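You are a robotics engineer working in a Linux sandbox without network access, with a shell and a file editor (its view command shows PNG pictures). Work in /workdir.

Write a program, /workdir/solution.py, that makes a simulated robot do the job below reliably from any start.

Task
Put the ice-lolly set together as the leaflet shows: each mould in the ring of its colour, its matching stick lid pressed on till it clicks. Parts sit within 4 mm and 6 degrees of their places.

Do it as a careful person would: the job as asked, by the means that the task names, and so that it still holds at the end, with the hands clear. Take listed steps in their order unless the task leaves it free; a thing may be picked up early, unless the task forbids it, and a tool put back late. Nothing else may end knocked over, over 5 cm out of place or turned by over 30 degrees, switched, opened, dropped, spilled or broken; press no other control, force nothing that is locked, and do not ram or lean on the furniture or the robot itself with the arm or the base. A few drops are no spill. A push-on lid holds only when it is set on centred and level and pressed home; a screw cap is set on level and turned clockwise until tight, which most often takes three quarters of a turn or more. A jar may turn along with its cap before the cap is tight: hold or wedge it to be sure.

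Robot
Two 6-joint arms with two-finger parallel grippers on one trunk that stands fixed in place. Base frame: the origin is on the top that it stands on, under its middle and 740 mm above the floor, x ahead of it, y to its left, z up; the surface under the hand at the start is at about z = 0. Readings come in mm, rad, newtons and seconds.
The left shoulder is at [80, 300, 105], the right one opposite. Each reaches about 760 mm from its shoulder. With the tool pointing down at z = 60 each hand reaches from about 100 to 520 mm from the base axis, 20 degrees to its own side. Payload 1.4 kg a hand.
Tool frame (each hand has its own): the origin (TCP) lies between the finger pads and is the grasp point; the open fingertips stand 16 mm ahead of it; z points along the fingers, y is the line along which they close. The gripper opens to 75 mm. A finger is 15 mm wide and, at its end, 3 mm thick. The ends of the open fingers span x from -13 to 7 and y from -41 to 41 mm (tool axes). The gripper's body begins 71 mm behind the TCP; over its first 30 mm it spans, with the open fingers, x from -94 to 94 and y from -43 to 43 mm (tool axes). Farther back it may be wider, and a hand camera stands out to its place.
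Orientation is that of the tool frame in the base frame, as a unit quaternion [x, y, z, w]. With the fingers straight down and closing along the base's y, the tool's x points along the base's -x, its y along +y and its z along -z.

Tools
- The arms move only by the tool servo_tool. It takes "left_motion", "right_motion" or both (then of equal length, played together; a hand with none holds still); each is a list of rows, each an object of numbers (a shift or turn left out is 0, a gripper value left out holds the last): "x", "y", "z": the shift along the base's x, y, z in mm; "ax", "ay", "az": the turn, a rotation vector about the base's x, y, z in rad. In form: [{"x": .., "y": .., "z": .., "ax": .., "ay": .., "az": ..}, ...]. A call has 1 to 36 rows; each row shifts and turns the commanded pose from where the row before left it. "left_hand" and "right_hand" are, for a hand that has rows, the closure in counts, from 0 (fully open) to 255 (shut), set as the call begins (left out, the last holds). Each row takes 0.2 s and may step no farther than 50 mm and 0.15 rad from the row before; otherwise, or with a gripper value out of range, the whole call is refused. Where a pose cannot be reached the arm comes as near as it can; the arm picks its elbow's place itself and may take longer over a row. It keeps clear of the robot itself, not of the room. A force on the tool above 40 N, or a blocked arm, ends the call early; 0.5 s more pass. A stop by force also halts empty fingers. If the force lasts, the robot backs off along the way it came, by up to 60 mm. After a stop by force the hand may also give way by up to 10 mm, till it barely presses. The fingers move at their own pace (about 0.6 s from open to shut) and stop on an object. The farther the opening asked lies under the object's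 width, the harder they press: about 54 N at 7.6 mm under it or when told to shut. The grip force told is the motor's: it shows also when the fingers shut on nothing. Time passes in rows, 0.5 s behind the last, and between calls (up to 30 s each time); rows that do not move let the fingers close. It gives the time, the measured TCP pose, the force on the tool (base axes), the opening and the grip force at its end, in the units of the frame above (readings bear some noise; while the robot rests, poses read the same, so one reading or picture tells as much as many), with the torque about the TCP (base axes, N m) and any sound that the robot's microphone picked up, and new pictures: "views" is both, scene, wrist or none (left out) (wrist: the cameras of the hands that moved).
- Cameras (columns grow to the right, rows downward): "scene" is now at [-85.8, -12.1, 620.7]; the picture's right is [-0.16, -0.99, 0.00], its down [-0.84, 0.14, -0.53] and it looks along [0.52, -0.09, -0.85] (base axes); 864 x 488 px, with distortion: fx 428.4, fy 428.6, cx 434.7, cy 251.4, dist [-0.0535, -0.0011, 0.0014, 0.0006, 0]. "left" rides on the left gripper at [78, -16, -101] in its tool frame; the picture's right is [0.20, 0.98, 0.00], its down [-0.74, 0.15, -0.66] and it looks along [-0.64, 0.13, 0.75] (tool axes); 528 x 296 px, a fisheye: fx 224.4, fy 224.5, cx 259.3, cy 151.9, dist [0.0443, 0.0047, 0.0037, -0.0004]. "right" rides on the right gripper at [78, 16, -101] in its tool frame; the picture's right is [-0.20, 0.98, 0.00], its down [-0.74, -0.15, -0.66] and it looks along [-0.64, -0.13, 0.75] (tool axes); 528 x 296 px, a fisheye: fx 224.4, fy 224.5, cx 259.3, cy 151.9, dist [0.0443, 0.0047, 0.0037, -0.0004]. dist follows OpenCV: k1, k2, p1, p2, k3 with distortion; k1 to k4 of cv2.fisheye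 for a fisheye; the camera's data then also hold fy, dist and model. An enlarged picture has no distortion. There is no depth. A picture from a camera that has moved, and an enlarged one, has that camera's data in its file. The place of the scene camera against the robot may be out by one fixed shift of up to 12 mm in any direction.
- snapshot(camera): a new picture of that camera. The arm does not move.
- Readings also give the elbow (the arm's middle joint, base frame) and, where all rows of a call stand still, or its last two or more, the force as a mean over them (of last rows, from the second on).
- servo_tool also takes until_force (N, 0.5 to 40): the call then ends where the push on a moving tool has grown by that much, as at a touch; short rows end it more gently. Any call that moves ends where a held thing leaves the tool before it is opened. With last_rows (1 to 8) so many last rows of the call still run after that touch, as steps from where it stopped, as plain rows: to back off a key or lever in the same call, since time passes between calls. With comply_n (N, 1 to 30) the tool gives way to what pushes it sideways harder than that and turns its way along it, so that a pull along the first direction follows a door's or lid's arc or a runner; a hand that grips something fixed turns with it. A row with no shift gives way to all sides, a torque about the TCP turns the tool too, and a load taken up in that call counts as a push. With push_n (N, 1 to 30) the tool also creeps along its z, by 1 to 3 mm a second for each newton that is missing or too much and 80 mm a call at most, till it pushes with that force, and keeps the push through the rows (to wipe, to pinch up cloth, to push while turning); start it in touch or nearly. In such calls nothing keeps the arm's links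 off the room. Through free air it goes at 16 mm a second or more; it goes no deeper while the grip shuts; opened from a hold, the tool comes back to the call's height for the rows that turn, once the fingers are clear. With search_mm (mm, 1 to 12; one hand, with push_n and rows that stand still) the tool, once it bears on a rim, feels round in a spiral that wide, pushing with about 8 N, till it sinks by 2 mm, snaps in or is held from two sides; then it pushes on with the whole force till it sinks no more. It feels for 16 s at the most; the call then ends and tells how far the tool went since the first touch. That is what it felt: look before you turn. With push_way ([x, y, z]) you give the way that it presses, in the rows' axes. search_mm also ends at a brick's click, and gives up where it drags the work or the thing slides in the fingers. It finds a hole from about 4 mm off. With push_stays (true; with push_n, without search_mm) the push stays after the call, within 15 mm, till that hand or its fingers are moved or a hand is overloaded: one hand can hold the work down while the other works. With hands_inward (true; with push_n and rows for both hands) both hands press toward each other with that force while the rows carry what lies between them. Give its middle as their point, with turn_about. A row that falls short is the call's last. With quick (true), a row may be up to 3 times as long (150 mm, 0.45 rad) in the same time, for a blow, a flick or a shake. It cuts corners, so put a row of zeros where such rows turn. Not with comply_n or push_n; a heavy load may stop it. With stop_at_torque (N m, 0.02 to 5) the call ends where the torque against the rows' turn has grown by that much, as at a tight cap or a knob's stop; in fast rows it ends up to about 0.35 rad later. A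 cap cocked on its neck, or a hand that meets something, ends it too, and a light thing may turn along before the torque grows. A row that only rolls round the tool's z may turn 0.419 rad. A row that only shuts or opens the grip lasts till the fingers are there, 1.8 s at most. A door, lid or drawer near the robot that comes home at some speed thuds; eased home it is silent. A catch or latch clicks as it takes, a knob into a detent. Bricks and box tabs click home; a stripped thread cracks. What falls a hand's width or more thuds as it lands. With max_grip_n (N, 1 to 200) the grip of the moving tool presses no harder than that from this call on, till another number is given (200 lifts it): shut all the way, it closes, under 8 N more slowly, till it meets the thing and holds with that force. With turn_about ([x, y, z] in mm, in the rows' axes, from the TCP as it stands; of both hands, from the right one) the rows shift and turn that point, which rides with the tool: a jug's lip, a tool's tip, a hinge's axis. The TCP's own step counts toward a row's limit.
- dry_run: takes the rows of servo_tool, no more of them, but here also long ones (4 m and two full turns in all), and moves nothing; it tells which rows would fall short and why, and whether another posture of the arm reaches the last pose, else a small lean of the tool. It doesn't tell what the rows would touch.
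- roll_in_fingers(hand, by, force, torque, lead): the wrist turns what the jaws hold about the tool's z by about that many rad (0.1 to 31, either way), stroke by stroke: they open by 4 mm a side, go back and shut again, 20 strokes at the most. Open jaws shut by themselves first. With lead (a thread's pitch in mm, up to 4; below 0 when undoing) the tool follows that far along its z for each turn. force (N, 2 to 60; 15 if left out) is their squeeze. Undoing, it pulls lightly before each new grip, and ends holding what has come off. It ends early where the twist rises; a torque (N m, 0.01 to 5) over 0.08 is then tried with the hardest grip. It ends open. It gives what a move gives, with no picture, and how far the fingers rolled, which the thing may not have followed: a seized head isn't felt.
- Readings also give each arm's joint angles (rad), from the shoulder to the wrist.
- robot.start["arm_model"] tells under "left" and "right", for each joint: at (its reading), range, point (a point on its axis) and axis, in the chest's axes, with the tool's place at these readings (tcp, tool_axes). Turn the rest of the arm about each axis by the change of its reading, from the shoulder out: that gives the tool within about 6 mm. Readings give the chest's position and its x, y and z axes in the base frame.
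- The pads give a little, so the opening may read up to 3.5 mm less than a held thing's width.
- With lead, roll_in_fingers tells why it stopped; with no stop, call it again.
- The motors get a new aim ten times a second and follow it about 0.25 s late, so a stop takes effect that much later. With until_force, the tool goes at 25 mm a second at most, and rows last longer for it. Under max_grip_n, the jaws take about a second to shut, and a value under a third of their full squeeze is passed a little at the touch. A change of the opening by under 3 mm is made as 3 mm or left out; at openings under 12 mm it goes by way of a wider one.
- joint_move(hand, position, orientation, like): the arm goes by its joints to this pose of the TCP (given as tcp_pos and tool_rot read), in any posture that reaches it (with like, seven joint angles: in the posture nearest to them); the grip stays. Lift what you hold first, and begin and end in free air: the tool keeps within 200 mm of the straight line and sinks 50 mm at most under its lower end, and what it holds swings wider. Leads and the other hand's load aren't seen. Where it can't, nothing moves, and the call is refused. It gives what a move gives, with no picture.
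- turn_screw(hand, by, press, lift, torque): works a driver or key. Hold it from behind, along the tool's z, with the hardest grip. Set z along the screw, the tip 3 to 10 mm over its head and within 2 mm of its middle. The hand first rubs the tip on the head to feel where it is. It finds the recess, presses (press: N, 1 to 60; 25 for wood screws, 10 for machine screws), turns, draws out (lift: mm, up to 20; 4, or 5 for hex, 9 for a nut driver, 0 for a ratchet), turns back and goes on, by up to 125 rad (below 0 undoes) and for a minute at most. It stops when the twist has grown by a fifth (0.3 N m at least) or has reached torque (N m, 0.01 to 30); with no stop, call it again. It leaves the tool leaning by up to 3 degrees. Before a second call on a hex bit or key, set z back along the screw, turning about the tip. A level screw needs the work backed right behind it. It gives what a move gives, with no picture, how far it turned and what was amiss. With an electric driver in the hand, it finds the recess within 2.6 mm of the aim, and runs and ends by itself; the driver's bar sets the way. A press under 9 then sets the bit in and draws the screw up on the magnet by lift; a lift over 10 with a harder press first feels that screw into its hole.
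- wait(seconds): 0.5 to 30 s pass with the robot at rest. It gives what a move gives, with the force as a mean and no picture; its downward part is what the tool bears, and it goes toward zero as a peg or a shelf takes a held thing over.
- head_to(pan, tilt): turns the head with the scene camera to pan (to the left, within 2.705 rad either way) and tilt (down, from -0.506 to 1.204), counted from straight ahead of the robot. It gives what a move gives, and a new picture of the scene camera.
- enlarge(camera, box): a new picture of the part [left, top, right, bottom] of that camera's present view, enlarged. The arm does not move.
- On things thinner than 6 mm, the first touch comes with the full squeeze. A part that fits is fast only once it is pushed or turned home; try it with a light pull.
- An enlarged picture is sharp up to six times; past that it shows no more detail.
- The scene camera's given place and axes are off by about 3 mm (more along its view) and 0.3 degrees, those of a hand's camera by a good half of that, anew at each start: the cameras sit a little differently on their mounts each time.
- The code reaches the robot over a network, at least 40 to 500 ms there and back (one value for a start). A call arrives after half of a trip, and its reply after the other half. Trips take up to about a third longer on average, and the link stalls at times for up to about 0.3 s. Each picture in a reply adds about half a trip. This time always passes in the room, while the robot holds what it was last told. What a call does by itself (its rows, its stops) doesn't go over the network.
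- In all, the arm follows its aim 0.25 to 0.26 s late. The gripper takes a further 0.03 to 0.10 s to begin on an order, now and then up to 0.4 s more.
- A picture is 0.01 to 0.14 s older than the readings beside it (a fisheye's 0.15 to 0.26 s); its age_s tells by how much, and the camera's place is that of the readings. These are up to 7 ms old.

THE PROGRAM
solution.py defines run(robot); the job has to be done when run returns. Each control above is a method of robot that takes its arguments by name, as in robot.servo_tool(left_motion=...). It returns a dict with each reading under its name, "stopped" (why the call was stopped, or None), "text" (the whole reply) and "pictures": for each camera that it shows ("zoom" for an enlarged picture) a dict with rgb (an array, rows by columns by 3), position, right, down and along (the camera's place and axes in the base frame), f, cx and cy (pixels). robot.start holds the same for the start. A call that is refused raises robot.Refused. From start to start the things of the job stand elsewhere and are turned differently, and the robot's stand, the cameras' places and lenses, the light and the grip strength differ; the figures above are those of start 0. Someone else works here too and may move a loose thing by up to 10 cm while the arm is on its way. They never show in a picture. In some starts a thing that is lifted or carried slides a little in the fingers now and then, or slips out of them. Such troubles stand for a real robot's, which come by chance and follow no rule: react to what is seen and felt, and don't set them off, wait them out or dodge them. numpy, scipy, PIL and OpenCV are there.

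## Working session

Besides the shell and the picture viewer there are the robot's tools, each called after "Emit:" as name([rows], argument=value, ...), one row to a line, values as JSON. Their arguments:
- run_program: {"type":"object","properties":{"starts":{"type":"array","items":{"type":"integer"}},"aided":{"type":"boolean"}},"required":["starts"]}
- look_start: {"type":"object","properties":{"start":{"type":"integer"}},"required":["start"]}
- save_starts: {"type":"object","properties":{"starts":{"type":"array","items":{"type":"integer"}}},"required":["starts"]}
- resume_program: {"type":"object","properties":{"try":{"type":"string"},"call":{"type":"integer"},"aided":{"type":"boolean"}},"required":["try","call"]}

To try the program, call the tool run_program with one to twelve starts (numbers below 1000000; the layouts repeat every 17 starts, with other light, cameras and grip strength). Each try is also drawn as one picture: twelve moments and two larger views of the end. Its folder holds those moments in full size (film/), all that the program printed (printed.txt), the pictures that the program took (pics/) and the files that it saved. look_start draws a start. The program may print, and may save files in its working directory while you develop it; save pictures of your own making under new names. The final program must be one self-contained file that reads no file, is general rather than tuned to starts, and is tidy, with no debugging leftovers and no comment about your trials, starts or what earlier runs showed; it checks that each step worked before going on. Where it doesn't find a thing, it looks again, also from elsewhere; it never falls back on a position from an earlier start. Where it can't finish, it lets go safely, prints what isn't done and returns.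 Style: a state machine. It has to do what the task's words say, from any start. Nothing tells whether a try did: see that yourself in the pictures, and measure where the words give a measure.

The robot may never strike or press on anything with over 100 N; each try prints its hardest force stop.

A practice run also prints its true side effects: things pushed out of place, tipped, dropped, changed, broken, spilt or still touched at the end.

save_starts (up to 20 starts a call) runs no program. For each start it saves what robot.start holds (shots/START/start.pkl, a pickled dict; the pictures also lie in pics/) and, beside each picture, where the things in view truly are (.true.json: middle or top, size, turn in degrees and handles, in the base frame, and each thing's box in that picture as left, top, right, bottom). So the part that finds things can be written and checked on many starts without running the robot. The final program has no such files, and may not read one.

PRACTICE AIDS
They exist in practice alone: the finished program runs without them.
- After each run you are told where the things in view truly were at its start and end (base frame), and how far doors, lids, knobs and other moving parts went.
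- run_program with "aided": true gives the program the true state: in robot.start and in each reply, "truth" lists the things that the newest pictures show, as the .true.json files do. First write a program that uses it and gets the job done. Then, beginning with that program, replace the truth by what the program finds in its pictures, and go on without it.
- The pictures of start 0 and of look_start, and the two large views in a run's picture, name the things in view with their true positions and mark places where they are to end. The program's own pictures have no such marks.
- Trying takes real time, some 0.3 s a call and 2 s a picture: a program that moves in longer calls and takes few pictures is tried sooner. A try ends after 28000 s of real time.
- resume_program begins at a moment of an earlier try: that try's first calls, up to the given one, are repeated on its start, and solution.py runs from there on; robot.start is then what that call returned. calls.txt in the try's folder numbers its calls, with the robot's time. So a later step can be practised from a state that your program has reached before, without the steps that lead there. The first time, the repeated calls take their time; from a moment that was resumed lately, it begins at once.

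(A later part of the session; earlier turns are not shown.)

```bash
cd /workdir; cat src/p6_planning.py
```

```text
# ---------------------------------------------------------------------------
# Planning ways through free space
# ---------------------------------------------------------------------------

RANDOM = np.random.default_rng(0)
NOTHING = np.zeros((0, 3))
PARK = np.array([0.0, -0.7, 1.9, -0.6, 0.0, 0.0])


def shortest_way(nodes, free):
    """The nodes on the shortest free way from the first joint vector to the second, or None."""
    lengths = norm((nodes[:, None] - nodes) * (400, 450, 350, 220, 170, 100)) + 20
    checked = set()
    for _ in range(200):
        before = dijkstra(lengths, indices=1, return_predecessors=True)[1]
        if before[0] < 0:
            break
        way = [0]
        while way[-1] != 1:
            way.append(before[way[-1]])
        for a, b in zip(way, way[1:]):
            if (a, b) not in checked and not free(np.linspace(nodes[a], nodes[b], 3 + int(lengths[a, b] / 12))).all():
                lengths[a, b] = lengths[b, a] = 0
                break
            checked.add((a, b))
        else:
            return nodes[way[1:]]
    return None


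# The robot refuses to come nearer to its own mast and links than this.
MAST_GUARD = (None, Round([(560, 64), (60, 64)]), MODELS["robot"][0][2])
LINK_GUARD = 15.0


class Space:
    """What one arm has to keep clear of."""

    def __init__(self, arm, members):
        self.arm, self.members, self.obstacles = arm, members, Obstacles(members)

    def plus(self, members):
        return Space(self.arm, self.members + members)

    def own_gaps(self, frames, points):
        return np.minimum(UPPER_LINK.distance(apply(inv(frames[1]), points)),
                          PEDESTAL.distance(apply(inv(frames[0]), points)))

    def gaps(self, q, opening, enough):
        """The least gap round the arm at each joint vector."""
        centres, radii, frames = self.arm.spheres(q, opening)
        own = self.own_gaps(frames, centres[:, len(LINKS):]) - radii[len(LINKS):] - LINK_GUARD
        return np.minimum(self.obstacles.clearance(centres, radii, enough), own.min(-1))

    def load_gaps(self, q, load, enough):
        """The least gap round the points that the hand carries."""
        if len(load) == 0:
            return np.full(len(q), float(enough))
        frames = self.arm.frames(q)
        points = apply(frames[-1], load)
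        return np.minimum(self.obstacles.clearance(points, 0.0, enough), self.own_gaps(frames, points).min(-1))

    def travel(self, goal, load=NOTHING, margin=25.0):
        """Corners of a way to a joint vector. Near both ends it may be as tight as the ends are."""
        arm = self.arm
        ends = np.array([arm.target, goal])
        probes = np.array([(0, 0, 0), (90, 0, -110), (-90, 0, -70)])

        def gaps(q):
            return np.minimum(self.gaps(q, arm.opening, margin), self.load_gaps(q, load, margin))

        end_gaps, end_points = gaps(ends), apply(arm.tool(ends), probes)
        end_gaps, least_room = np.minimum(end_gaps, 0.8 * end_gaps), min(0.0, arm.solve(arm.tool(ends))[1].min())

        def free(q):
            tools = arm.tool(q)
            away = norm(apply(tools, probes)[:, None] - end_points).min(-1)
            needed = np.minimum(share * margin, (end_gaps + 0.15 * share ** 2 * away).min(-1)) - 0.5
            return (gaps(q) >= needed) & (arm.solve(tools)[1] > least_room - 1e-6)

        def inside(q):
            return np.clip(q, JOINT_LOW + 0.04, JOINT_HIGH - 0.04)

        lifted = [inside(arm.solve(shifted(arm.tool(ends), height * EZ))[0]) for height in (30, 65, 110, 170)]
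        raised = np.vstack([ends, *lifted, *(inside(ends - (0, turn, 0, 0, 0, 0)) for turn in (0.15, 0.4))])
        for share, spread in ((1.0, 0.0), (1.0, 0.25), (0.7, 0.12), (0.7, 0.5), (0.45, 0.12), (0.45, 0.35)):
            a, b = raised[RANDOM.integers(len(raised), size=(2, 160))]
            nodes = inside(a + RANDOM.uniform(0, 1, a.shape) ** 2 * (b - a) + RANDOM.normal(0, spread, a.shape))
            way = shortest_way(np.vstack([raised, nodes[free(nodes)][:35]]) if spread else raised, free)
            if way is not None:
                return way
        raise Trouble(f"the {arm.hand} arm finds no free way")

    def lookouts(self, points, margin):
        """Free postures, and how large (1 at 200 mm, 0 if not at all) each point shows to the hand's camera."""
        arm = self.arm
        q = RANDOM.uniform((-1.4, -0.8, 0.8, -0.3, -1.1, -1.9), (1.4, 1.2, 2.5, 1.45, 1.1, 1.9), (40000, 6))
        tools = arm.tool(q)
        keep = (tools[:, 2, 3] > 60) & (tools[:, 2, 3] < 330) & (tools[:, 2, 2] < -0.2)
        q, cameras = q[keep], arm.camera(q[keep])
        x, y, z = np.moveaxis(apply(inv(cameras), points), -1, 0)
        beside_gripper = y < -0.1 * z
        seen = (np.abs(x) < 1.2 * z) & (y > -0.68 * z) & beside_gripper & (z > 140) & (z < 400)
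        size = seen * 200 / np.maximum(norm(np.stack([x, y, z], -1)), 170)
        keep = np.argsort(-size.sum(1))[:900]
        keep = keep[(self.gaps(q[keep], OPEN, margin) >= margin) & (arm.solve(arm.tool(q[keep]))[1] > 0.05)]
        q, size, eyes = q[keep], size[keep], cameras[keep, :3, 3]
        rows, columns = np.nonzero(size)
        line = points[columns, None] + unit(eyes[rows] - points[columns])[:, None] * np.arange(10, 140, 6.0)[:, None]
        size[rows, columns] *= self.obstacles.clearance(line, 0.0, 3.0) >= 3
        return q, size


# ---------------------------------------------------------------------------
# Planning how to take a part and how to put it down
# ---------------------------------------------------------------------------

# Where a part may be held: height along its axis, width, and how much less sure that hold is.
HOLDS = {"mould": ((-7, 42, 0.0), (-36, 36, 0.3)),
         "lid": ((16, 16, 0.0), (22, 16, 0.0), (28, 16, 0.2), (0, 43, 1.5), (-28, 8, 0.5)),
         "plate": ((20, 8, 0.0), (23, 8, 0.2))}
SPARE_OPENING = 14.0
SIDES = spin(2, np.arange(24) * np.pi / 12)


class Grips:
    """Tool poses in a part's frame, with the part's width there and the risk of each."""

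    def __init__(self, poses, widths, risks):
        self.poses, self.widths, self.risks = np.array(poses), np.array(widths, float), np.array(risks, float)
        self.lean = np.arctan2(-self.poses[:, 2, 0], -self.poses[:, 2, 2])


def all_grips(arm, kind):
    """The grips at which the gripper touches the part only with its pads. A lean above 0 has the camera low."""
    part = Thing(kind, HERE)
    flips, depths = ((0.0,), (0, 5, 9)) if part.shape else ((0.0, np.pi), (0,))
    leans = rad(np.arange(-157.5, 160, 7.5 if kind != "mould" else 15) - (7.5 if kind == "mould" else 0))
    rows = [(spin(2, flip) @ pose(height * EZ) @ spin(1, np.pi - lean) @ pose(-depth * EZ), width, risk + (depth / 13) ** 2)
            for (height, width, risk), flip, depth, lean in product(HOLDS[kind], flips, depths, leans)]
    poses, widths, risks = (np.array(column) for column in zip(*rows))
    body = Obstacles(part.placed())
    gaps = [body.clearance(apply(poses, arm.gripper_points(widths + spare)), arm.gripper[:, 3], 5.0) for spare in (4, SPARE_OPENING)]
    keep = np.minimum(*gaps) > 1.6
    return Grips(poses[keep], widths[keep], risks[keep])


def seating_risks(kind, grips):
    """How much each grip adds to the risk of seating the part."""
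    risks = ((grips.lean - rad(30)) / rad(55 if kind == "lid" else 80)) ** 2
    return np.where((grips.widths == 16) | (kind != "lid"), risks, np.inf)


class Stance:
    """A tool pose on a part, with the corners of the ways out of it for the empty and the loaded hand."""

    def __init__(self, space, part_T, tool, width, empty, loaded):
        self.arm, self.part_T, self.tool, self.width = space.arm, part_T, tool, width
        self.space, self.empty, self.loaded = space, empty, loaded

    def opening(self):
        """The opening that leaves the fingers as far from other things as from the part."""
        q, _ = along(self.arm, self.tool, self.empty)
        spares = [spare for spare in (32, 26, 20) if self.space.gaps(q, self.width + spare, 15.0).min() >= spare / 2 - 4]
        return self.width + max(spares, default=SPARE_OPENING)


class Place:
    """A part at one pose, with the risk of every grip from every side for one arm."""

    def __init__(self, space, part, T, grips, wanted=True):
        self.space, self.part, self.T, self.grips, self.stances = space, part, T, grips, {}
        arm = space.arm
        self.tools = T @ (SIDES if part.shape else SIDES[:1]) @ grips.poses[:, None]
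        self.risks = np.full(self.tools.shape[:2], np.inf)
        low = apply(self.tools, arm.gripper[[-1, -8, -10, -17, -19], :3])[..., 2].min(-1)
        grip, side = np.nonzero((low > 18) & np.reshape(wanted, (-1, 1)))
        q, room = arm.solve(self.tools[grip, side])
        grip, side, q, room = (column[room > 0.03] for column in (grip, side, q, room))
        if len(q):
            gap = space.gaps(q, grips.widths[grip] + SPARE_OPENING, 15.0)
            self.risks[grip, side] = np.where(gap > 0.5, (3.5 / (gap + 1.0001)) ** 2 + (0.07 / room) ** 2, np.inf)

    def stance(self, grip):
        """The best side for a grip if it has ways out; if not, that side is struck off."""
        side = self.risks[grip].argmin()
        if (grip, side) not in self.stances:
            tool, width = self.tools[grip, side], self.grips.widths[grip]
            empty = way_out(self.space.plus(self.part.placed(self.T)), tool, width + SPARE_OPENING, NOTHING, False)
            upright = self.T[2, 2] > 0.93
            loaded = empty and way_out(self.space, tool, width, apply(inv(tool) @ self.T, self.part.skin()), upright)
            self.stances[grip, side] = loaded and Stance(self.space, self.T, tool, width, empty, loaded)
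        if not self.stances[grip, side]:
            self.risks[grip, side] = np.inf
        return self.stances[grip, side]


def along(arm, tool, way):
    """Solves the arm's joints for a tool that is shifted through the corners of a way."""
    shifts = np.vstack([dots(a, b, 7.0) for a, b in zip([0 * EZ] + way, way)])
    return arm.solve(shifted(np.tile(tool, (len(shifts), 1, 1)), shifts))


def way_out(space, tool, opening, load, upright):
    """Shifts of the tool that lead into free space and are nowhere much tighter than the start."""
    back = -tool[:3, 2]
    turns = np.arctan2(back[1], back[0]) + np.array([0, 1, -1, 2, -2, 3, -3, 4]) * np.pi / 4
    level = np.c_[np.cos(turns), np.sin(turns), 0 * turns]
    if upright:
        ways = [[height * EZ] for height in (34, 50, 66, 82, 98)]
    elif len(load):
        ways = [[30 * EZ], [8 * EZ, 8 * EZ + 40 * back], [55 * EZ], [16 * EZ]]
        ways += [[3 * EZ, 3 * EZ + d * way, 18 * EZ + d * way] for d in (25, 55, 90) for way in level]
    else:
        ways = [[d * unit(back + up * EZ)] for d in (55, 75, 40) for up in (0, 1, 100)]
        ways += [[d * back, d * back + 35 * EZ] for d in (20, 45)]
        ways += [[d * way, d * way + 25 * back] for d in (30, 60) for way in level]
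    for way in ways:
        q, room = along(space.arm, tool, way)
        if room.min() > 0.02:
            gaps = space.gaps(q, opening, 15.0)
            if gaps.min() > min(0.7 * gaps[0], 4.0) and gaps[-1] >= (8 if len(load) else 14):
                gaps = space.load_gaps(q, load, 15.0)
                may_be_in_hole = upright and way[-1][2] < 60 and np.ptp(load, axis=0).max() < 150
                if (upright or gaps.min() > min(gaps[0], 0.0) - 0.7) and gaps[-1] > (12.5 if may_be_in_hole else 6):
                    return way
    return None


class Move:
    """One carry of a part: where it is taken and where it is put."""

    def __init__(self, risk, take, put):
        self.risk, self.take, self.put = risk, take, put


def best_move(starts, ends, extra, limit):
    """The least risky carry between two places, each given for both arms."""
    for _ in range(60):
        totals = [start.risks.min(1) + end.risks.min(1) + start.grips.risks + extra(start.grips) for start, end in zip(starts, ends)]
        k = int(np.argmin([total.min() for total in totals]))
        grip = totals[k].argmin()
        if not totals[k][grip] < limit:
            break
        take = starts[k].stance(grip)
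        put = take and ends[k].stance(grip)
        if put:
            return Move(totals[k][grip], take, put)
    return None


RESTS = {"mould": [resting_pose("mould", 0, 0)] * 3 + [resting_pose("mould", 86.3, 0)], "plate": [pose(6 * EZ)],
         "lid": [resting_pose("lid", 71, 0), resting_pose("lid", 112.4, 0)]}


def free_spots(part, things, keep_off, eye):
    """Poses on the table or a board, well clear of everything and in sight of the scene camera."""
    faces = [thing.placed()[0] for thing in things if thing.kind in ("table", "mould rack", "lid rack")]
    others = Obstacles([member for member in members_of(things, part) + keep_off
                        if all(member[1] is not face for _, face, _ in faces)])
    skin, rests = part.skin(14.0), RESTS[part.kind]
    for x, y, yaw in RANDOM.uniform((130, -640, 0), (560, 520, 2 * np.pi), (6000, 3)):
        T = flat_pose(x, y, 0, yaw) @ rests[RANDOM.integers(len(rests))]
        table, *boards = [np.max(np.abs(apply(inv(F) @ T, skin) - face.middle)[:, :2] - face.half[:2], 1)
                          for _, face, F in faces]
        if table.max() < -60 and all(beyond.max() < -10 or beyond.min() > 10 for beyond in boards):
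            T = shifted(T, BOARD_TOP * any(beyond.max() < 0 for beyond in boards) * EZ)
            sight_line = part.middle(T) + np.outer(np.arange(30, 200, 8.0), unit(eye - part.middle(T)))
            if (others.clearance(apply(T, skin), 0.0, 25.0) >= (25 if part.shape else 12)
                    and others.clearance(sight_line, 0.0, 12.0) >= 12):
                yield T


GOOD_RISK, REGRIP_RISK, DEAD_END_RISK, WORST_RISK = 2.5, 1.2, 9.0, 16.0


class Planner:
    """Chooses the next carry of a part, given everything on the table."""

    def __init__(self, arms, things):
        self.arms, self.things = arms, things
        self.grips = {(arm, kind): all_grips(arm, kind) for arm in arms for kind in HOLDS}
        self.eye = None
        self.failed = []

    def space(self, arm, *without):
        other_arm = [member for other in self.arms if other is not arm for member in other.members()]
        return Space(arm, members_of(self.things, *without) + other_arm + [MAST_GUARD])

    def places(self, part, T, also=(), wanted=(True, True)):
        places = [Place(self.space(arm, part).plus(list(also)), part, T, self.grips[arm, part.kind], some)
                  for arm, some in zip(self.arms, wanted)]
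        for place, tool in product(places, self.failed):
            place.risks += 2.0 * (norm(place.tools[..., :3, :] @ (0, 0, -60, 1) - apply(tool, -60 * EZ)) < 25)
        return places

    def to_seat(self, part, seat):
        """The carry to the seat or, if that is much safer, to a spot from which the seat is easily reached."""
        starts, ends = self.places(part, part.T), self.places(part, seat)
        direct = best_move(starts, ends, lambda grips: seating_risks(part.kind, grips), WORST_RISK)
        if direct and direct.risk < GOOD_RISK:
            return direct
        return self.aside(part, seat, [], direct.risk - REGRIP_RISK if direct else WORST_RISK) or direct

    def aside(self, part, seat, keep_off, limit=WORST_RISK):
        """The carry to a free spot for which the risk of this and the following carry is least."""
        starts, ends = self.places(part, part.T), self.places(part, seat)
        if not best_move(starts, starts, lambda grips: 0.0, 2 * limit):
            return None
        wanted = [np.isfinite(np.minimum(a.risks.min(1), b.risks.min(1))) for a, b in zip(starts, ends)]
        best = None
        for count, T in enumerate(free_spots(part, self.things, keep_off, self.eye)):
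            if count > (200 if limit > DEAD_END_RISK or not best else 70 if limit > GOOD_RISK else 0):
                break
            spots = self.places(part, T, keep_off, wanted)
            second = best_move(spots, ends, lambda grips: seating_risks(part.kind, grips), min(limit, DEAD_END_RISK))
            onward = second.risk if second else DEAD_END_RISK
            first = onward < limit and best_move(starts, spots, lambda grips: 0.0, limit - onward)
            if first:
                best, limit = first, first.risk + onward
        return best

    def pick_risk(self, part, also=()):
        places = self.places(part, part.T, also)
        move = best_move(places, places, lambda grips: 0.0, WORST_RISK)
        return move.risk if move else np.inf

    def stance_for(self, arm, part, hold, width, T, limit):
        """How the arm can put down at a pose a part that it holds in that way."""
        places = [Place(self.space(arm, part), part, T, Grips([inv(hold)], [width], [0.0]))]
        move = best_move(places, places, lambda grips: 0.0, 2 * limit)
        return move and move.put
```

```bash
cd /workdir; sed -n 1,310p src/p7_job.py
```

```text
# ---------------------------------------------------------------------------
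# The job
# ---------------------------------------------------------------------------

# The leaflet's steps, each a kind of part and the colours that it may take in any order.
STEPS = [("plate", (None,))] + [(kind, row) for kind in ("mould", "lid") for row in (COLOURS[:3], COLOURS[3:])]
PARTS = [(kind, colour) for kind, colours in STEPS for colour in colours]
RACKS = (("mould rack", 1), ("lid rack", -1))
PRESS_FORCES = (7, 13, 18, 24, 30)
HEAD = {"pan": -0.12, "tilt": 0.97}
HEAD_ASIDE = ({"pan": -0.9, "tilt": 1.05}, {"pan": 0.75, "tilt": 1.05})
IN_HAND = (4, 4, 4, 0.15, 0.15, 0.15)
LEVEL = (4, 4, 2, 0.004, 0.004, 0.02)
IN_RING = (0.7, 0.7, 1.0, 0.2, 0.2, 0.02)
RING_DEPTH = 44.0       # how far under its mouth a seated mould passes through its ring
MOST_TROUBLES, MOST_LOOKS, MOST_CARRIES = 30, 14, 9


def carried(tool, old, new, round_part):
    """The tool pose that follows a part from one pose to another; a round part's turn about its axis is left out."""
    turn = turn_from_to(old[:3, 2], new[:3, 2]) if round_part else rotvec(new @ inv(old))
    return shifted(turned(tool, turn, old[:3, 3]), new[:3, 3] - old[:3, 3])


def extent(members, margin):
    """Points that bound the members with a margin."""
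    corners = np.vstack([points for _, shape, T in members for points in shape.corners(T, 8)])
    return np.vstack([corners + margin * way for way in np.vstack([np.eye(3), -np.eye(3)])])


class Job:
    """The state machine. Each state is a method that returns the next one."""

    def __init__(self, robot):
        self.robot = robot
        self.arms = [Arm(robot, hand) for hand in HANDS]
        self.things = [Thing("robot", HERE)]
        self.planner = Planner(self.arms, self.things)
        self.white = self.lens = None
        self.level = HERE
        self.part = self.seat = self.arm = self.take = self.put = self.hold = None
        self.to_seat = False
        self.had_plate = False      # the plate has been seated on the stand
        self.clicked = set()        # the colours whose lids have clicked home
        self.way_back = []          # tool poses that lead the working hand back into free space
        self.visited = []           # postures from which a hand has looked since the last carry
        self.unseen = NOTHING       # places where a missing part may still be
        self.troubles = self.searches = self.retries = 0
        self.carries = dict.fromkeys(PARTS, 0)

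    def run(self, state):
        while state:
            try:
                state = state()
            except (Trouble, self.robot.Refused, ValueError) as trouble:
                print(f"{state.__name__}: {trouble}")
                self.troubles += 1
                beyond = self.troubles - MOST_TROUBLES
                state = self.recover if beyond < 0 else self.give_up if beyond < 3 else self.report

    # What is known

    def known(self, kind, colour=None):
        return next((thing for thing in self.things if (thing.kind, thing.colour) == (kind, colour)), None)

    def note(self, thing):
        if thing:
            self.things[:] = [other for other in self.things if other.name != thing.name] + [thing]

    def seat_of(self, kind, colour):
        plate = self.known("plate")
        plate_T = plate.T if kind != "plate" and plate and plate.seated else self.known("stand").T @ pose(PLATE_TOP * EZ)
        return plate_T if kind == "plate" else plate_T @ pose((*RINGS[colour], MOULD_TOP - PLATE_TOP))

    def in_ring(self, part):
        """Whether a mould, open or closed, is in its ring, upright or not."""
        plate = self.known("plate")
        return (bool(plate) and plate.seated and (part.kind == "mould" or part.colour in self.clicked)
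                and alike(part.T, self.seat_of("mould", part.colour), 25, 0.45))

    def set_before(self, last):
        """The members of the set as it will stand up to the end of that part's step, without the part."""
        count = 1 + next(k for k, (kind, colours) in enumerate(STEPS) if kind == last.kind and last.colour in colours)
        return members_of([Thing(kind, self.seat_of(kind, colour), colour) for kind, colours in STEPS[:count]
                           for colour in colours if (kind, colour) != (last.kind, last.colour)])

    def undone(self):
        return [name for name in PARTS if not (self.known(*name) and self.known(*name).seated)]

    def loose(self):
        """The parts that are still to be seated and have not been given up, in the leaflet's order."""
        return [self.known(*name) for name in self.undone() if self.known(*name) and self.carries[name] < MOST_CARRIES]

    def next_step(self):
        undone = self.undone()
        ready = [part for part in self.loose()
                 if {"plate": None, "mould": PARTS[0], "lid": ("mould", part.colour)}[part.kind] not in undone]
        steps = ([part for part in ready if part.kind == kind and part.colour in colours] for kind, colours in STEPS)
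        return next(filter(None, steps), [])

    # Moving and looking

    def go(self, arm, q, margin=25.0):
        holding = arm is self.arm and self.hold is not None
        load = apply(self.hold, self.part.skin()) if holding else NOTHING
        arm.sweep(self.planner.space(arm, self.part if holding else None).travel(q, load, margin))

    def park(self, keep=None):
        for arm in self.arms:
            if arm is not keep and norm(arm.target - PARK) > 0.2:
                self.go(arm, PARK)

    def look_toward(self, points):
        """Takes a hand to a new posture from which it sees the most of the points. Tells which hand and which points."""
        choices = []
        for arm in self.arms:
            q, sizes = self.planner.space(arm).lookouts(points, 30.0)
            novelty = np.min([np.ones(len(q))] + [norm(arm.camera(q)[:, :3, 3] - eye) / 150 for eye in self.visited], 0)
            choices += zip(sizes.sum(1) * novelty, [arm] * len(q), q, sizes > 0)
        _, arm, q, seen = max(choices, key=lambda choice: choice[0], default=(0, None, None, [False]))
        if not np.any(seen):
            return None, seen
        self.park(keep=arm)
        self.go(arm, q, 30.0)
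        self.visited.append(arm.camera()[:3, 3])
        return arm, seen

    def hidden_places(self):
        """Points just over the table that the scene camera does not see well."""
        points = np.array(list(product(np.arange(20, 780, 40), np.arange(-780, 640, 40), [28.0])))
        obstacles = Obstacles(members_of(self.things) + [member for arm in self.arms for member in arm.members()])
        points = points[obstacles.clearance(points[:, None], 0.0, 12.0) >= 12]
        lines = np.moveaxis(np.linspace(points, self.planner.eye, 50)[1:-12], 0, 1)
        return points[(obstacles.clearance(lines, 0.0, 10.0) < 10) | ~self.lens.shows(self.lens.project(points), 10)]

    def scene_view(self, picture):
        return View(picture, self.white, self.level @ camera_pose(picture))

    def scene_close_up(self, points):
        pixels = self.lens.project(points)
        half = np.clip((np.ptp(pixels, axis=0) / (16, 9)).max() * np.array([8, 4.5]), (96, 54), self.lens.size / 2)
        middle = np.clip((pixels.min(0) + pixels.max(0)) / 2, half, self.lens.size - half)
        box = [int(n) for n in np.r_[middle - half, middle + half]]
        return self.scene_view(self.robot.enlarge(camera="scene", box=box)["pictures"]["zoom"])

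    def mosaic(self):
        width, height = self.lens.size
        tile = np.array([304, 171])
        corners = product(np.linspace(0, width - tile[0], 3), np.linspace(0, height - tile[1], 3))
        boxes = [[int(n) for n in (*corner, *(corner + tile))] for corner in corners]
        return self.scene_view(stitch([self.robot.enlarge(camera="scene", box=box)["pictures"]["zoom"] for box in boxes]))

    def assess(self, thing, view, slack, reach=12.0):
        """The pose at which the view shows a thing that is expected nearby, and how well (0 if not at all)."""
        others, floor = [other for other in self.things if other is not thing], -np.inf
        if thing.colour in self.clicked:
            thing = Thing("closed mould", thing.T, thing.colour)
            others = [other for other in others if other.colour != thing.colour]
        plate = self.known("plate")
        if thing.shape and plate and plate.seated and np.all(np.abs(apply(inv(plate.T), thing.middle())[:2]) < (110, 70)):
            floor = PLATE_TOP       # the steel below mirrors the part
        fit = fit_thing(thing, view, slack, reach, others, floor, -RING_DEPTH * (slack is IN_RING))
        if fit.count < 30 or fit.share < 0.28:
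            return fit.T, 0.0
        if not thing.shape:
            return fit.T, fit.share
        sight = Sight(view, self.things, halo=int(3 * view.focal[0] / norm(thing.middle() - view.T[:3, 3])))
        shown, missing = sight.agreement(Thing(thing.kind, fit.T), view.mask(thing.colour))
        return fit.T, (missing < 0.3 * shown) * (shown - 2 * missing) * (0.3 + 0.7 * fit.share)

    def measured(self, thing, view, slack, reach=12.0):
        T, merit = self.assess(thing, view, slack, reach)
        return T if merit > 0 else None

    def locate(self, thing, view, slack, reach=12.0):
        T = self.measured(thing, view, slack, reach)
        if T is None:
            raise Trouble(f"the {thing.name} is not where it was")
        return T

    def ring_in(self, view):
        """The present part's seat, as the view shows the plate."""
        plate = self.known("plate")
        return self.locate(plate, view, LEVEL) @ inv(plate.T) @ self.seat

    def judge(self, part, view):
        """Measures a part in a view of the scene camera and notes if it is seated. Tells if it was made out."""
        plate, stand, upright = self.known("plate"), self.known("stand"), self.in_ring(part)
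        if upright:
            T = self.measured(plate, view, LEVEL)
            plate.T = plate.T if T is None else pose(T[:3, 3] * (1, 1, 0) + PLATE_TOP * EZ, yaw_of(T) * EZ)
            part.T = self.seat_of(part.kind, part.colour)
        T = self.measured(part, view, IN_RING, 21) if upright else self.measured(part, view, NEARBY)
        if T is None:
            return False
        if part is plate:
            part.seated = bool(stand) and np.all(np.less(apart(self.seat_of("plate", None), T), (3.5, 0.035)))
            self.had_plate |= part.seated
        else:
            part.seated = upright and alike(part.T, T, 4.0, rad(4.5))
        part.T, part.sure = part.T if upright and part.seated else T, True
        self.join(part)
        return True

    def join(self, part):
        """Keeps a lid that has clicked home and its mould together."""
        if part.colour in self.clicked:
            for kind, seated in (("lid", part.seated), ("mould", self.in_ring(part))):
                other = self.known(kind, part.colour) or Thing(kind, part.T, part.colour)
                other.T, other.seated = part.T, seated
                self.note(other)

    def find_missing(self, view):
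        """Finds the things that are not known, and returns the parts among them."""
        before = list(self.things)
        if not self.known("plate"):
            self.note(find_plate(view))
        plate = self.known("plate")
        if plate and plate not in before and abs(plate.T[2, 3] - PLATE_TOP) < 5 and plate.T[2, 2] > 0.998:
            plate.seated = self.had_plate
            if plate.seated:
                self.note(Thing("stand", flat_pose(*plate.T[:2, 3], 0, yaw_of(plate.T))))
        if not self.known("stand"):
            self.note(find_stand(view))
        sight = Sight(view, self.things)
        for colour in COLOURS:
            kinds = KINDS[:1] if colour in self.clicked else KINDS
            for part in sight.find_parts(colour, [kind for kind in kinds if not self.known(kind, colour)]):
                self.note(part)
                self.join(part)
        return [thing for thing in self.things if thing not in before and thing.shape]

    def take_stock(self, view):
        """Forgets what the view contradicts and finds what is missing."""
        for thing in (find_leaflet(view), find_basket(view), *(find_rack(view, *rack) for rack in RACKS)):
            self.note(thing)
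        sight = Sight(view, self.things)
        self.things[:] = [thing for thing in self.things if sight.confirms(thing)]
        for colour in self.clicked:
            if not all(self.known(kind, colour) for kind in KINDS):
                self.things[:] = [thing for thing in self.things if thing.colour != colour]
        if self.part in self.things and not self.part.sure and not self.judge(self.part, view):
            self.things.remove(self.part)
        for part in self.find_missing(view):
            if self.in_ring(part):
                self.judge(part, view)

    def holding(self):
        return self.hold is not None and self.arm.gap > self.take.width - 4.5

    def measure_hold(self, also=()):
        """Finds how the part lies in the hand, where it may have slid, and returns the view."""
        arm, part = self.arm, self.part
        if not self.holding():
            raise Trouble(f"the {part.name} is no longer in the hand")
        part.T = arm.tool() @ self.hold
        view = arm.look_closely(extent(part.placed() + list(also), 10))
        results = []
        for turn, reach, weight in ((0, 8, 1.15), (0, 21, 1), (0.3, 21, 1), (-0.3, 21, 1)):
            part.T = arm.tool() @ spin(1, turn) @ self.hold
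            T, merit = self.assess(part, view, IN_HAND, reach)
            results.append((weight * merit, T))
        merit, part.T = max(results, key=lambda result: result[0])
        if merit == 0:
            raise Trouble(f"the {part.name} cannot be made out in the hand")
        self.hold = inv(arm.tool()) @ part.T
        return view

    def bring(self, T, height, **options):
        """Moves the held part to that height over a pose. Tells if it touched something."""
        tool = self.arm.tool(self.arm.target)
        touched = self.arm.glide(carried(tool, tool @ self.hold, shifted(T, height * EZ), self.part.shape), **options)
        self.part.T = self.arm.tool() @ self.hold
        return touched

    def hover(self, T, height):
        self.bring(T, height)
        self.arm.settle()
        self.part.T = self.arm.tool() @ self.hold

    def lower(self, T, height, leeway, **options):
        """Lowers the held part to that height over a pose and makes sure that it has not landed on something."""
        self.bring(T, height, **options)
        short = self.part.T[:3, 3] - T[:3, 3] - height * EZ
        if short[2] > leeway or norm(short[:2]) > 8:
            raise Trouble(f"the {self.part.name} did not go down into its place")

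    # States

    def begin(self):
        """Raises the arms out of the scene camera's sight, sets that camera true and finds everything."""
        for arm in self.arms:
            raised = arm.q - (0, 0.35, 0, 0, 0, 0)
            arm.sweep([raised, np.r_[PARK[0], raised[1:]], PARK])
        picture = self.robot.head_to(**HEAD)["pictures"]["scene"]
        self.white = white_of(picture["rgb"])
        self.lens = self.scene_view(picture)
        view = self.mosaic()
        told = view.T
        view.T = levelling(view, list(filter(None, (find_rack(view, *rack) for rack in RACKS)))) @ view.T
        view.T = centring(view) @ view.T
        self.level = view.T @ inv(told)
        self.lens.T = self.level @ self.lens.T
        self.planner.eye = view.T[:3, 3]
        self.note(find_table(view))
        self.take_stock(view)
        return self.calibrate
```

```bash
cd /workdir; sed -n 311,610p src/p7_job.py
```

```text
    def calibrate(self):
        """Shows each hand's camera the things on its side of the table from several postures."""
        points = np.array([apply(T, shape.height.max() * EZ) for thing in self.things if thing.sure
                           for colour, shape, T in thing.placed() if colour in COLOURS])
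        for arm in self.arms:
            self.park(keep=arm)
            own = points[np.argsort(norm(points - ARM_BASE[arm.hand] - 300 * EX))[:6 if arm.hand == "left" else 12]]
            visited, doubt = [], 32.0
            while len(visited) < 5 or doubt > 8:
                if len(visited) == 12:
                    raise Trouble(f"the {arm.hand} arm could not be calibrated")
                margin = 30 + doubt
                q, seen = self.planner.space(arm).lookouts(own, margin)
                novelty = np.min([norm((q - old) * (1.5, 1.5, 1.5, 1, 1, 0.6)) for old in visited or [PARK]], 0)
                visited.append(q[np.argmax(np.minimum(seen.sum(1), 5) * np.minimum(novelty, 1.5 if visited else 0.1))])
                self.go(arm, visited[-1], margin)
                miss = arm.learn(arm.look(), self.things, doubt)
                doubt = np.clip(max(1.5 * miss, 0.6 * doubt), 7, 32)
        return self.check

    def check(self):
        """Makes sure with the scene camera that everything is where it is believed to be."""
        self.park()
        sight = Sight(self.scene_view(self.robot.snapshot(camera="scene")["pictures"]["scene"]), self.things)
        return self.choose if all(sight.confirms(thing) for thing in self.things) else self.survey

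    def survey(self):
        self.park()
        self.take_stock(self.mosaic())
        return self.choose

    def search(self):
        """Looks for missing things, first with the head turned aside, then with the hands' cameras."""
        self.searches += 1
        if self.searches <= len(HEAD_ASIDE):
            self.park()
            self.robot.head_to(**HEAD_ASIDE[self.searches - 1])
            view = self.mosaic()
            self.robot.head_to(**HEAD)
            self.unseen = self.hidden_places()
            self.unseen = self.unseen[~(view.shows(view.project(self.unseen), 30) & (self.unseen[:, 0] > 200)
                                        & ~self.lens.shows(self.lens.project(self.unseen), 10))]
        else:
            arm, seen = self.look_toward(self.unseen)
            if not arm:
                self.searches = MOST_LOOKS
                return self.survey
            view, self.unseen = arm.look(), self.unseen[~seen]
        self.find_missing(view)
        return self.choose

    def inspect(self):
        """Has a hand's camera look at a part that the scene camera has not made out."""
        part = self.part
        arm, _ = self.look_toward(apply(part.T, part.skin(30.0)))
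        if not arm or len(self.visited) > 3 + self.searches:
            part.sure = True
            return self.choose
        arm.learn(arm.look(), self.things, 7.0)
        view = arm.look_closely(extent(part.placed(), 35))
        self.things.remove(part)
        self.find_missing(view)
        return self.choose

    def choose(self):
        """Decides what to do next: find, inspect, clear away or seat a part."""
        if self.known("stand") and all(self.known(*name) for name in PARTS):
            self.searches = 0
        elif self.searches < MOST_LOOKS:
            return self.search
        step = self.next_step() if self.known("stand") else []
        if not step:
            return self.finish
        for part in self.loose():
            if not part.sure and (part in step or self.crowds_set(part)):
                self.part = part
                return self.inspect
        for part in self.loose():
            if self.crowds_set(part) and not part.cleared and part is not step[0]:
                part.cleared, built = True, self.set_before(part)
                if self.planner.pick_risk(part, built) > self.planner.pick_risk(part) + 2 * REGRIP_RISK:
                    if self.adopt(part, lambda seat: self.planner.aside(part, seat, built)):
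                        return self.reach
        for part in step:
            if self.adopt(part, lambda seat: self.planner.to_seat(part, seat)):
                return self.reach
        for part, other in product(step, self.loose()):
            if other is not part and other.shape and norm(other.middle() - part.middle()) < 160:
                room = [(None, Round([(150, 150), (0, 150)]), pose(part.middle() * (1, 1, 0)))]
                if self.adopt(other, lambda seat: self.planner.aside(other, seat, room + self.set_before(other))):
                    return self.reach
        self.carries[step[0].kind, step[0].colour] += MOST_CARRIES / 3
        step[0].sure = not step[0].shape
        raise Trouble(f"no way to take the {step[0].name}")

    def crowds_set(self, part):
        return part.shape and Obstacles(self.known("stand").placed()).clearance(part.middle()[None], 0.0, 130.0) < 130

    def adopt(self, part, plan):
        """Makes a carry of a part the present one, if there is one."""
        seat = self.seat_of(part.kind, part.colour)
        move = plan(seat)
        if move:
            self.part, self.seat, self.take, self.put, self.arm = part, seat, move.take, move.put, move.take.arm
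            self.to_seat, self.retries, self.visited = move.put.part_T is seat, 0, []
            self.carries[part.kind, part.colour] += 1
        return move

    def reach(self):
        """Brings the open hand before the part and looks at it closely."""
        arm, part, take = self.arm, self.part, self.take
        self.park(keep=arm)
        arm.set_fingers(take.opening())
        self.go(arm, arm.solve(shifted(take.tool, take.empty[-1]))[0])
        arm.settle(5.0)
        arm.learn(arm.look(), self.things, 7.0)
        view = arm.look_closely(extent(part.placed(), 14))
        part.sure = part.seated = part.cleared = False
        part.T = self.locate(part, view, LEANING, 21) if self.in_ring(part) else self.locate(part, view, NEARBY)
        take.tool = carried(take.tool, take.part_T, part.T, part.shape)
        return self.grasp

    def grasp(self):
        """Takes the part and lifts it, unless it only has to be stood upright in its ring."""
        arm, part, take = self.arm, self.part, self.take
        self.way_back = [shifted(take.tool, shift) for shift in take.empty]
        self.planner.failed.append(take.tool)
        if arm.glide(*self.way_back[::-1], take.tool, touch=12):
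            raise Trouble(f"the hand met something on its way to the {part.name}")
        arm.settle()
        arm.set_fingers(0)
        if not take.width - 4.5 < arm.gap < take.width + 3.5:
            raise Trouble(f"the fingers closed to {arm.gap} mm on the {part.name}")
        arm.opening, arm.clicks, self.hold, self.way_back = take.width, 0, inv(take.tool) @ part.T, []
        if self.to_seat and self.in_ring(part):
            self.put, self.way_back = take, [shifted(take.tool, shift) for shift in take.loaded]
            return self.seat_mould
        arm.glide(*[shifted(take.tool, shift) for shift in take.loaded])
        self.measure_hold()
        self.planner.failed.pop()
        return self.carry

    def carry(self):
        """Takes the part to where it is to be put down, as it now lies in the hand."""
        arm, part = self.arm, self.part
        put = self.planner.stance_for(arm, part, self.hold, self.take.width, self.put.part_T, WORST_RISK)
        if not put:
            return self.unload
        self.put, planned = put, self.hold
        self.go(arm, arm.solve(shifted(put.tool, put.loaded[-1]))[0])
        self.measure_hold()
        if not alike(self.hold, planned, 5, 0.1):
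            return self.carry
        self.way_back = [shifted(put.tool, shift) for shift in put.loaded]
        if not self.to_seat:
            return self.lay_down
        return {"plate": self.seat_plate, "mould": self.seat_mould, "lid": self.seat_lid}[part.kind]

    def unload(self):
        """Finds a place nearby where the part in the hand can be laid down."""
        arm, part = self.arm, self.part
        spots = sorted(islice(free_spots(part, self.things, [], self.planner.eye), 300),
                       key=lambda T: norm(T[:3, 3] - arm.tool()[:3, 3]))
        for limit, T in product((GOOD_RISK / 2, WORST_RISK), spots):
            put = self.planner.stance_for(arm, part, self.hold, self.take.width, T, limit)
            if put:
                self.put, self.to_seat = put, False
                return self.carry
        raise Trouble(f"there is no place for the {part.name}")

    def lay_down(self):
        arm, put = self.arm, self.put
        arm.learn(arm.look(), self.things, 7.0)
        tool = carried(put.tool, put.tool @ self.hold, put.part_T, self.part.shape)
        arm.settle()
        arm.glide(*[shifted(tool, shift) for shift in put.loaded[::-1]], shifted(tool, 0.5 * EZ), touch=7)
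        if apart(arm.tool(), tool)[0] > 12:
            raise Trouble(f"the {self.part.name} met something on its way down")
        return self.release

    def seat_plate(self):
        """Lines the plate up with the pins as the scene camera sees both, and lowers it."""
        plate, target = self.part, self.seat
        holes = PIN_X * np.outer((-1, 1), EX)
        for _ in range(5):
            self.hover(target, 25)
            seen = self.locate(plate, self.scene_close_up(extent(plate.placed(), 10)), (5, 5, 0.3, 0.002, 0.002, 0.03))
            target = plate.T @ inv(seen) @ self.seat
            if norm((apply(seen, holes) - apply(self.seat, holes))[:, :2]).max() < 1.5:
                break
        self.lower(target, 1, 4.3, step=4, touch=14)
        self.measure_hold()
        if not alike(plate.T, target, 6, 0.05):
            raise Trouble("the plate did not go down over the pins")
        return self.release

    def seat_mould(self):
        """Lines the mould up with its ring as the hand's camera sees both, and lowers it without pushing.

        Should its shoulder catch on the ring, it slides home once it is let go.
        """
        mould = self.part
        if not self.in_ring(mould):
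            self.hover(self.seat, 54)
        target = self.ring_in(self.measure_hold([m for m in self.known("plate").placed() if m[0] == mould.colour]))
        self.hover(target, np.clip(mould.T[2, 3] - target[2, 3] + 5, 5, 47))
        self.lower(target, 2, 16, touch=7)
        return self.release

    def seat_lid(self):
        """Lines the lid up with its mould as the hand's camera sees both, and sets it in."""
        mould = self.known("mould", self.part.colour)
        self.hover(mould.T, 60)
        target = self.locate(mould, self.measure_hold(mould.placed()), LEVEL)
        self.hover(target, 13)
        self.lower(target, 0, 4.3, step=3, touch=14)
        return self.press

    def press(self):
        """Presses the lid straight down, harder and harder, until it clicks."""
        arm, lid = self.arm, self.part
        for before, force in zip((0,) + PRESS_FORCES, PRESS_FORCES):
            arm.push(lid.T[:3, 3], before, force)
            if arm.clicks or arm.force[2] > 28:
                break
        arm.push(lid.T[:3, 3], force, 0)
        if not arm.clicks:
            raise Trouble(f"the {lid.name} did not click")
        return self.release

    def release(self):
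        arm, part = self.arm, self.part
        if arm.clicks and part.kind == "lid":
            self.clicked.add(part.colour)
        tool = arm.tool(arm.target)
        part.T = self.seat if self.to_seat else self.put.part_T
        self.hold, self.way_back = None, [shifted(tool, shift) for shift in self.put.empty]
        arm.set_fingers(self.put.opening())
        arm.glide(*self.way_back)
        self.way_back = []
        return self.verify

    def verify(self):
        """Measures with the scene camera where the part has come to rest."""
        self.park()
        return self.check if self.judge(self.part, self.scene_close_up(extent(self.part.placed(), 15))) else self.survey

    def recover(self):
        """Backs away. A part that is still in the hand gets two more tries and is then laid down."""
        if self.hold is not None and not self.holding():
            self.things.remove(self.part)
            self.hold = None
        for arm in self.arms:
            arm.retreat()
        if self.holding() and self.part.kind == "lid" and (self.arm.clicks or self.part.colour in self.clicked):
            return self.release
        way_back, self.way_back = self.way_back, []
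        if way_back:
            if not self.holding():
                self.arm.set_fingers(self.take.opening())
            self.arm.glide(*way_back)
        if not self.holding():
            return self.survey
        self.retries += 1
        return self.carry if self.retries <= 2 else self.unload if self.retries <= 4 else self.let_go

    def let_go(self):
        """Lowers the part in the hand straight down until it rests on something, and leaves it there."""
        arm, tool = self.arm, self.arm.tool()
        drop = apply(tool @ self.hold, self.part.skin())[:, 2].min()
        drops = [d for d in np.linspace(0, drop, 30) if along(arm, tool, [-d * EZ])[1].min() > 0]
        arm.glide(shifted(tool, -max(drops, default=0.0) * EZ), touch=5)
        self.things.remove(self.part)
        self.hold = None
        arm.set_fingers(arm.gap + SPARE_OPENING)
        arm.glide(tool)
        return self.survey if self.troubles < MOST_TROUBLES else self.finish

    def give_up(self):
        return self.let_go if self.holding() else self.finish

    def finish(self):
        self.park()
        return self.report

    def report(self):
        for kind, colour in self.undone():
            print(f"not done: the {Thing(kind, HERE, colour).name} is not in its place")
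        return None


def run(robot):
    job = Job(robot)
    job.run(job.begin)
```

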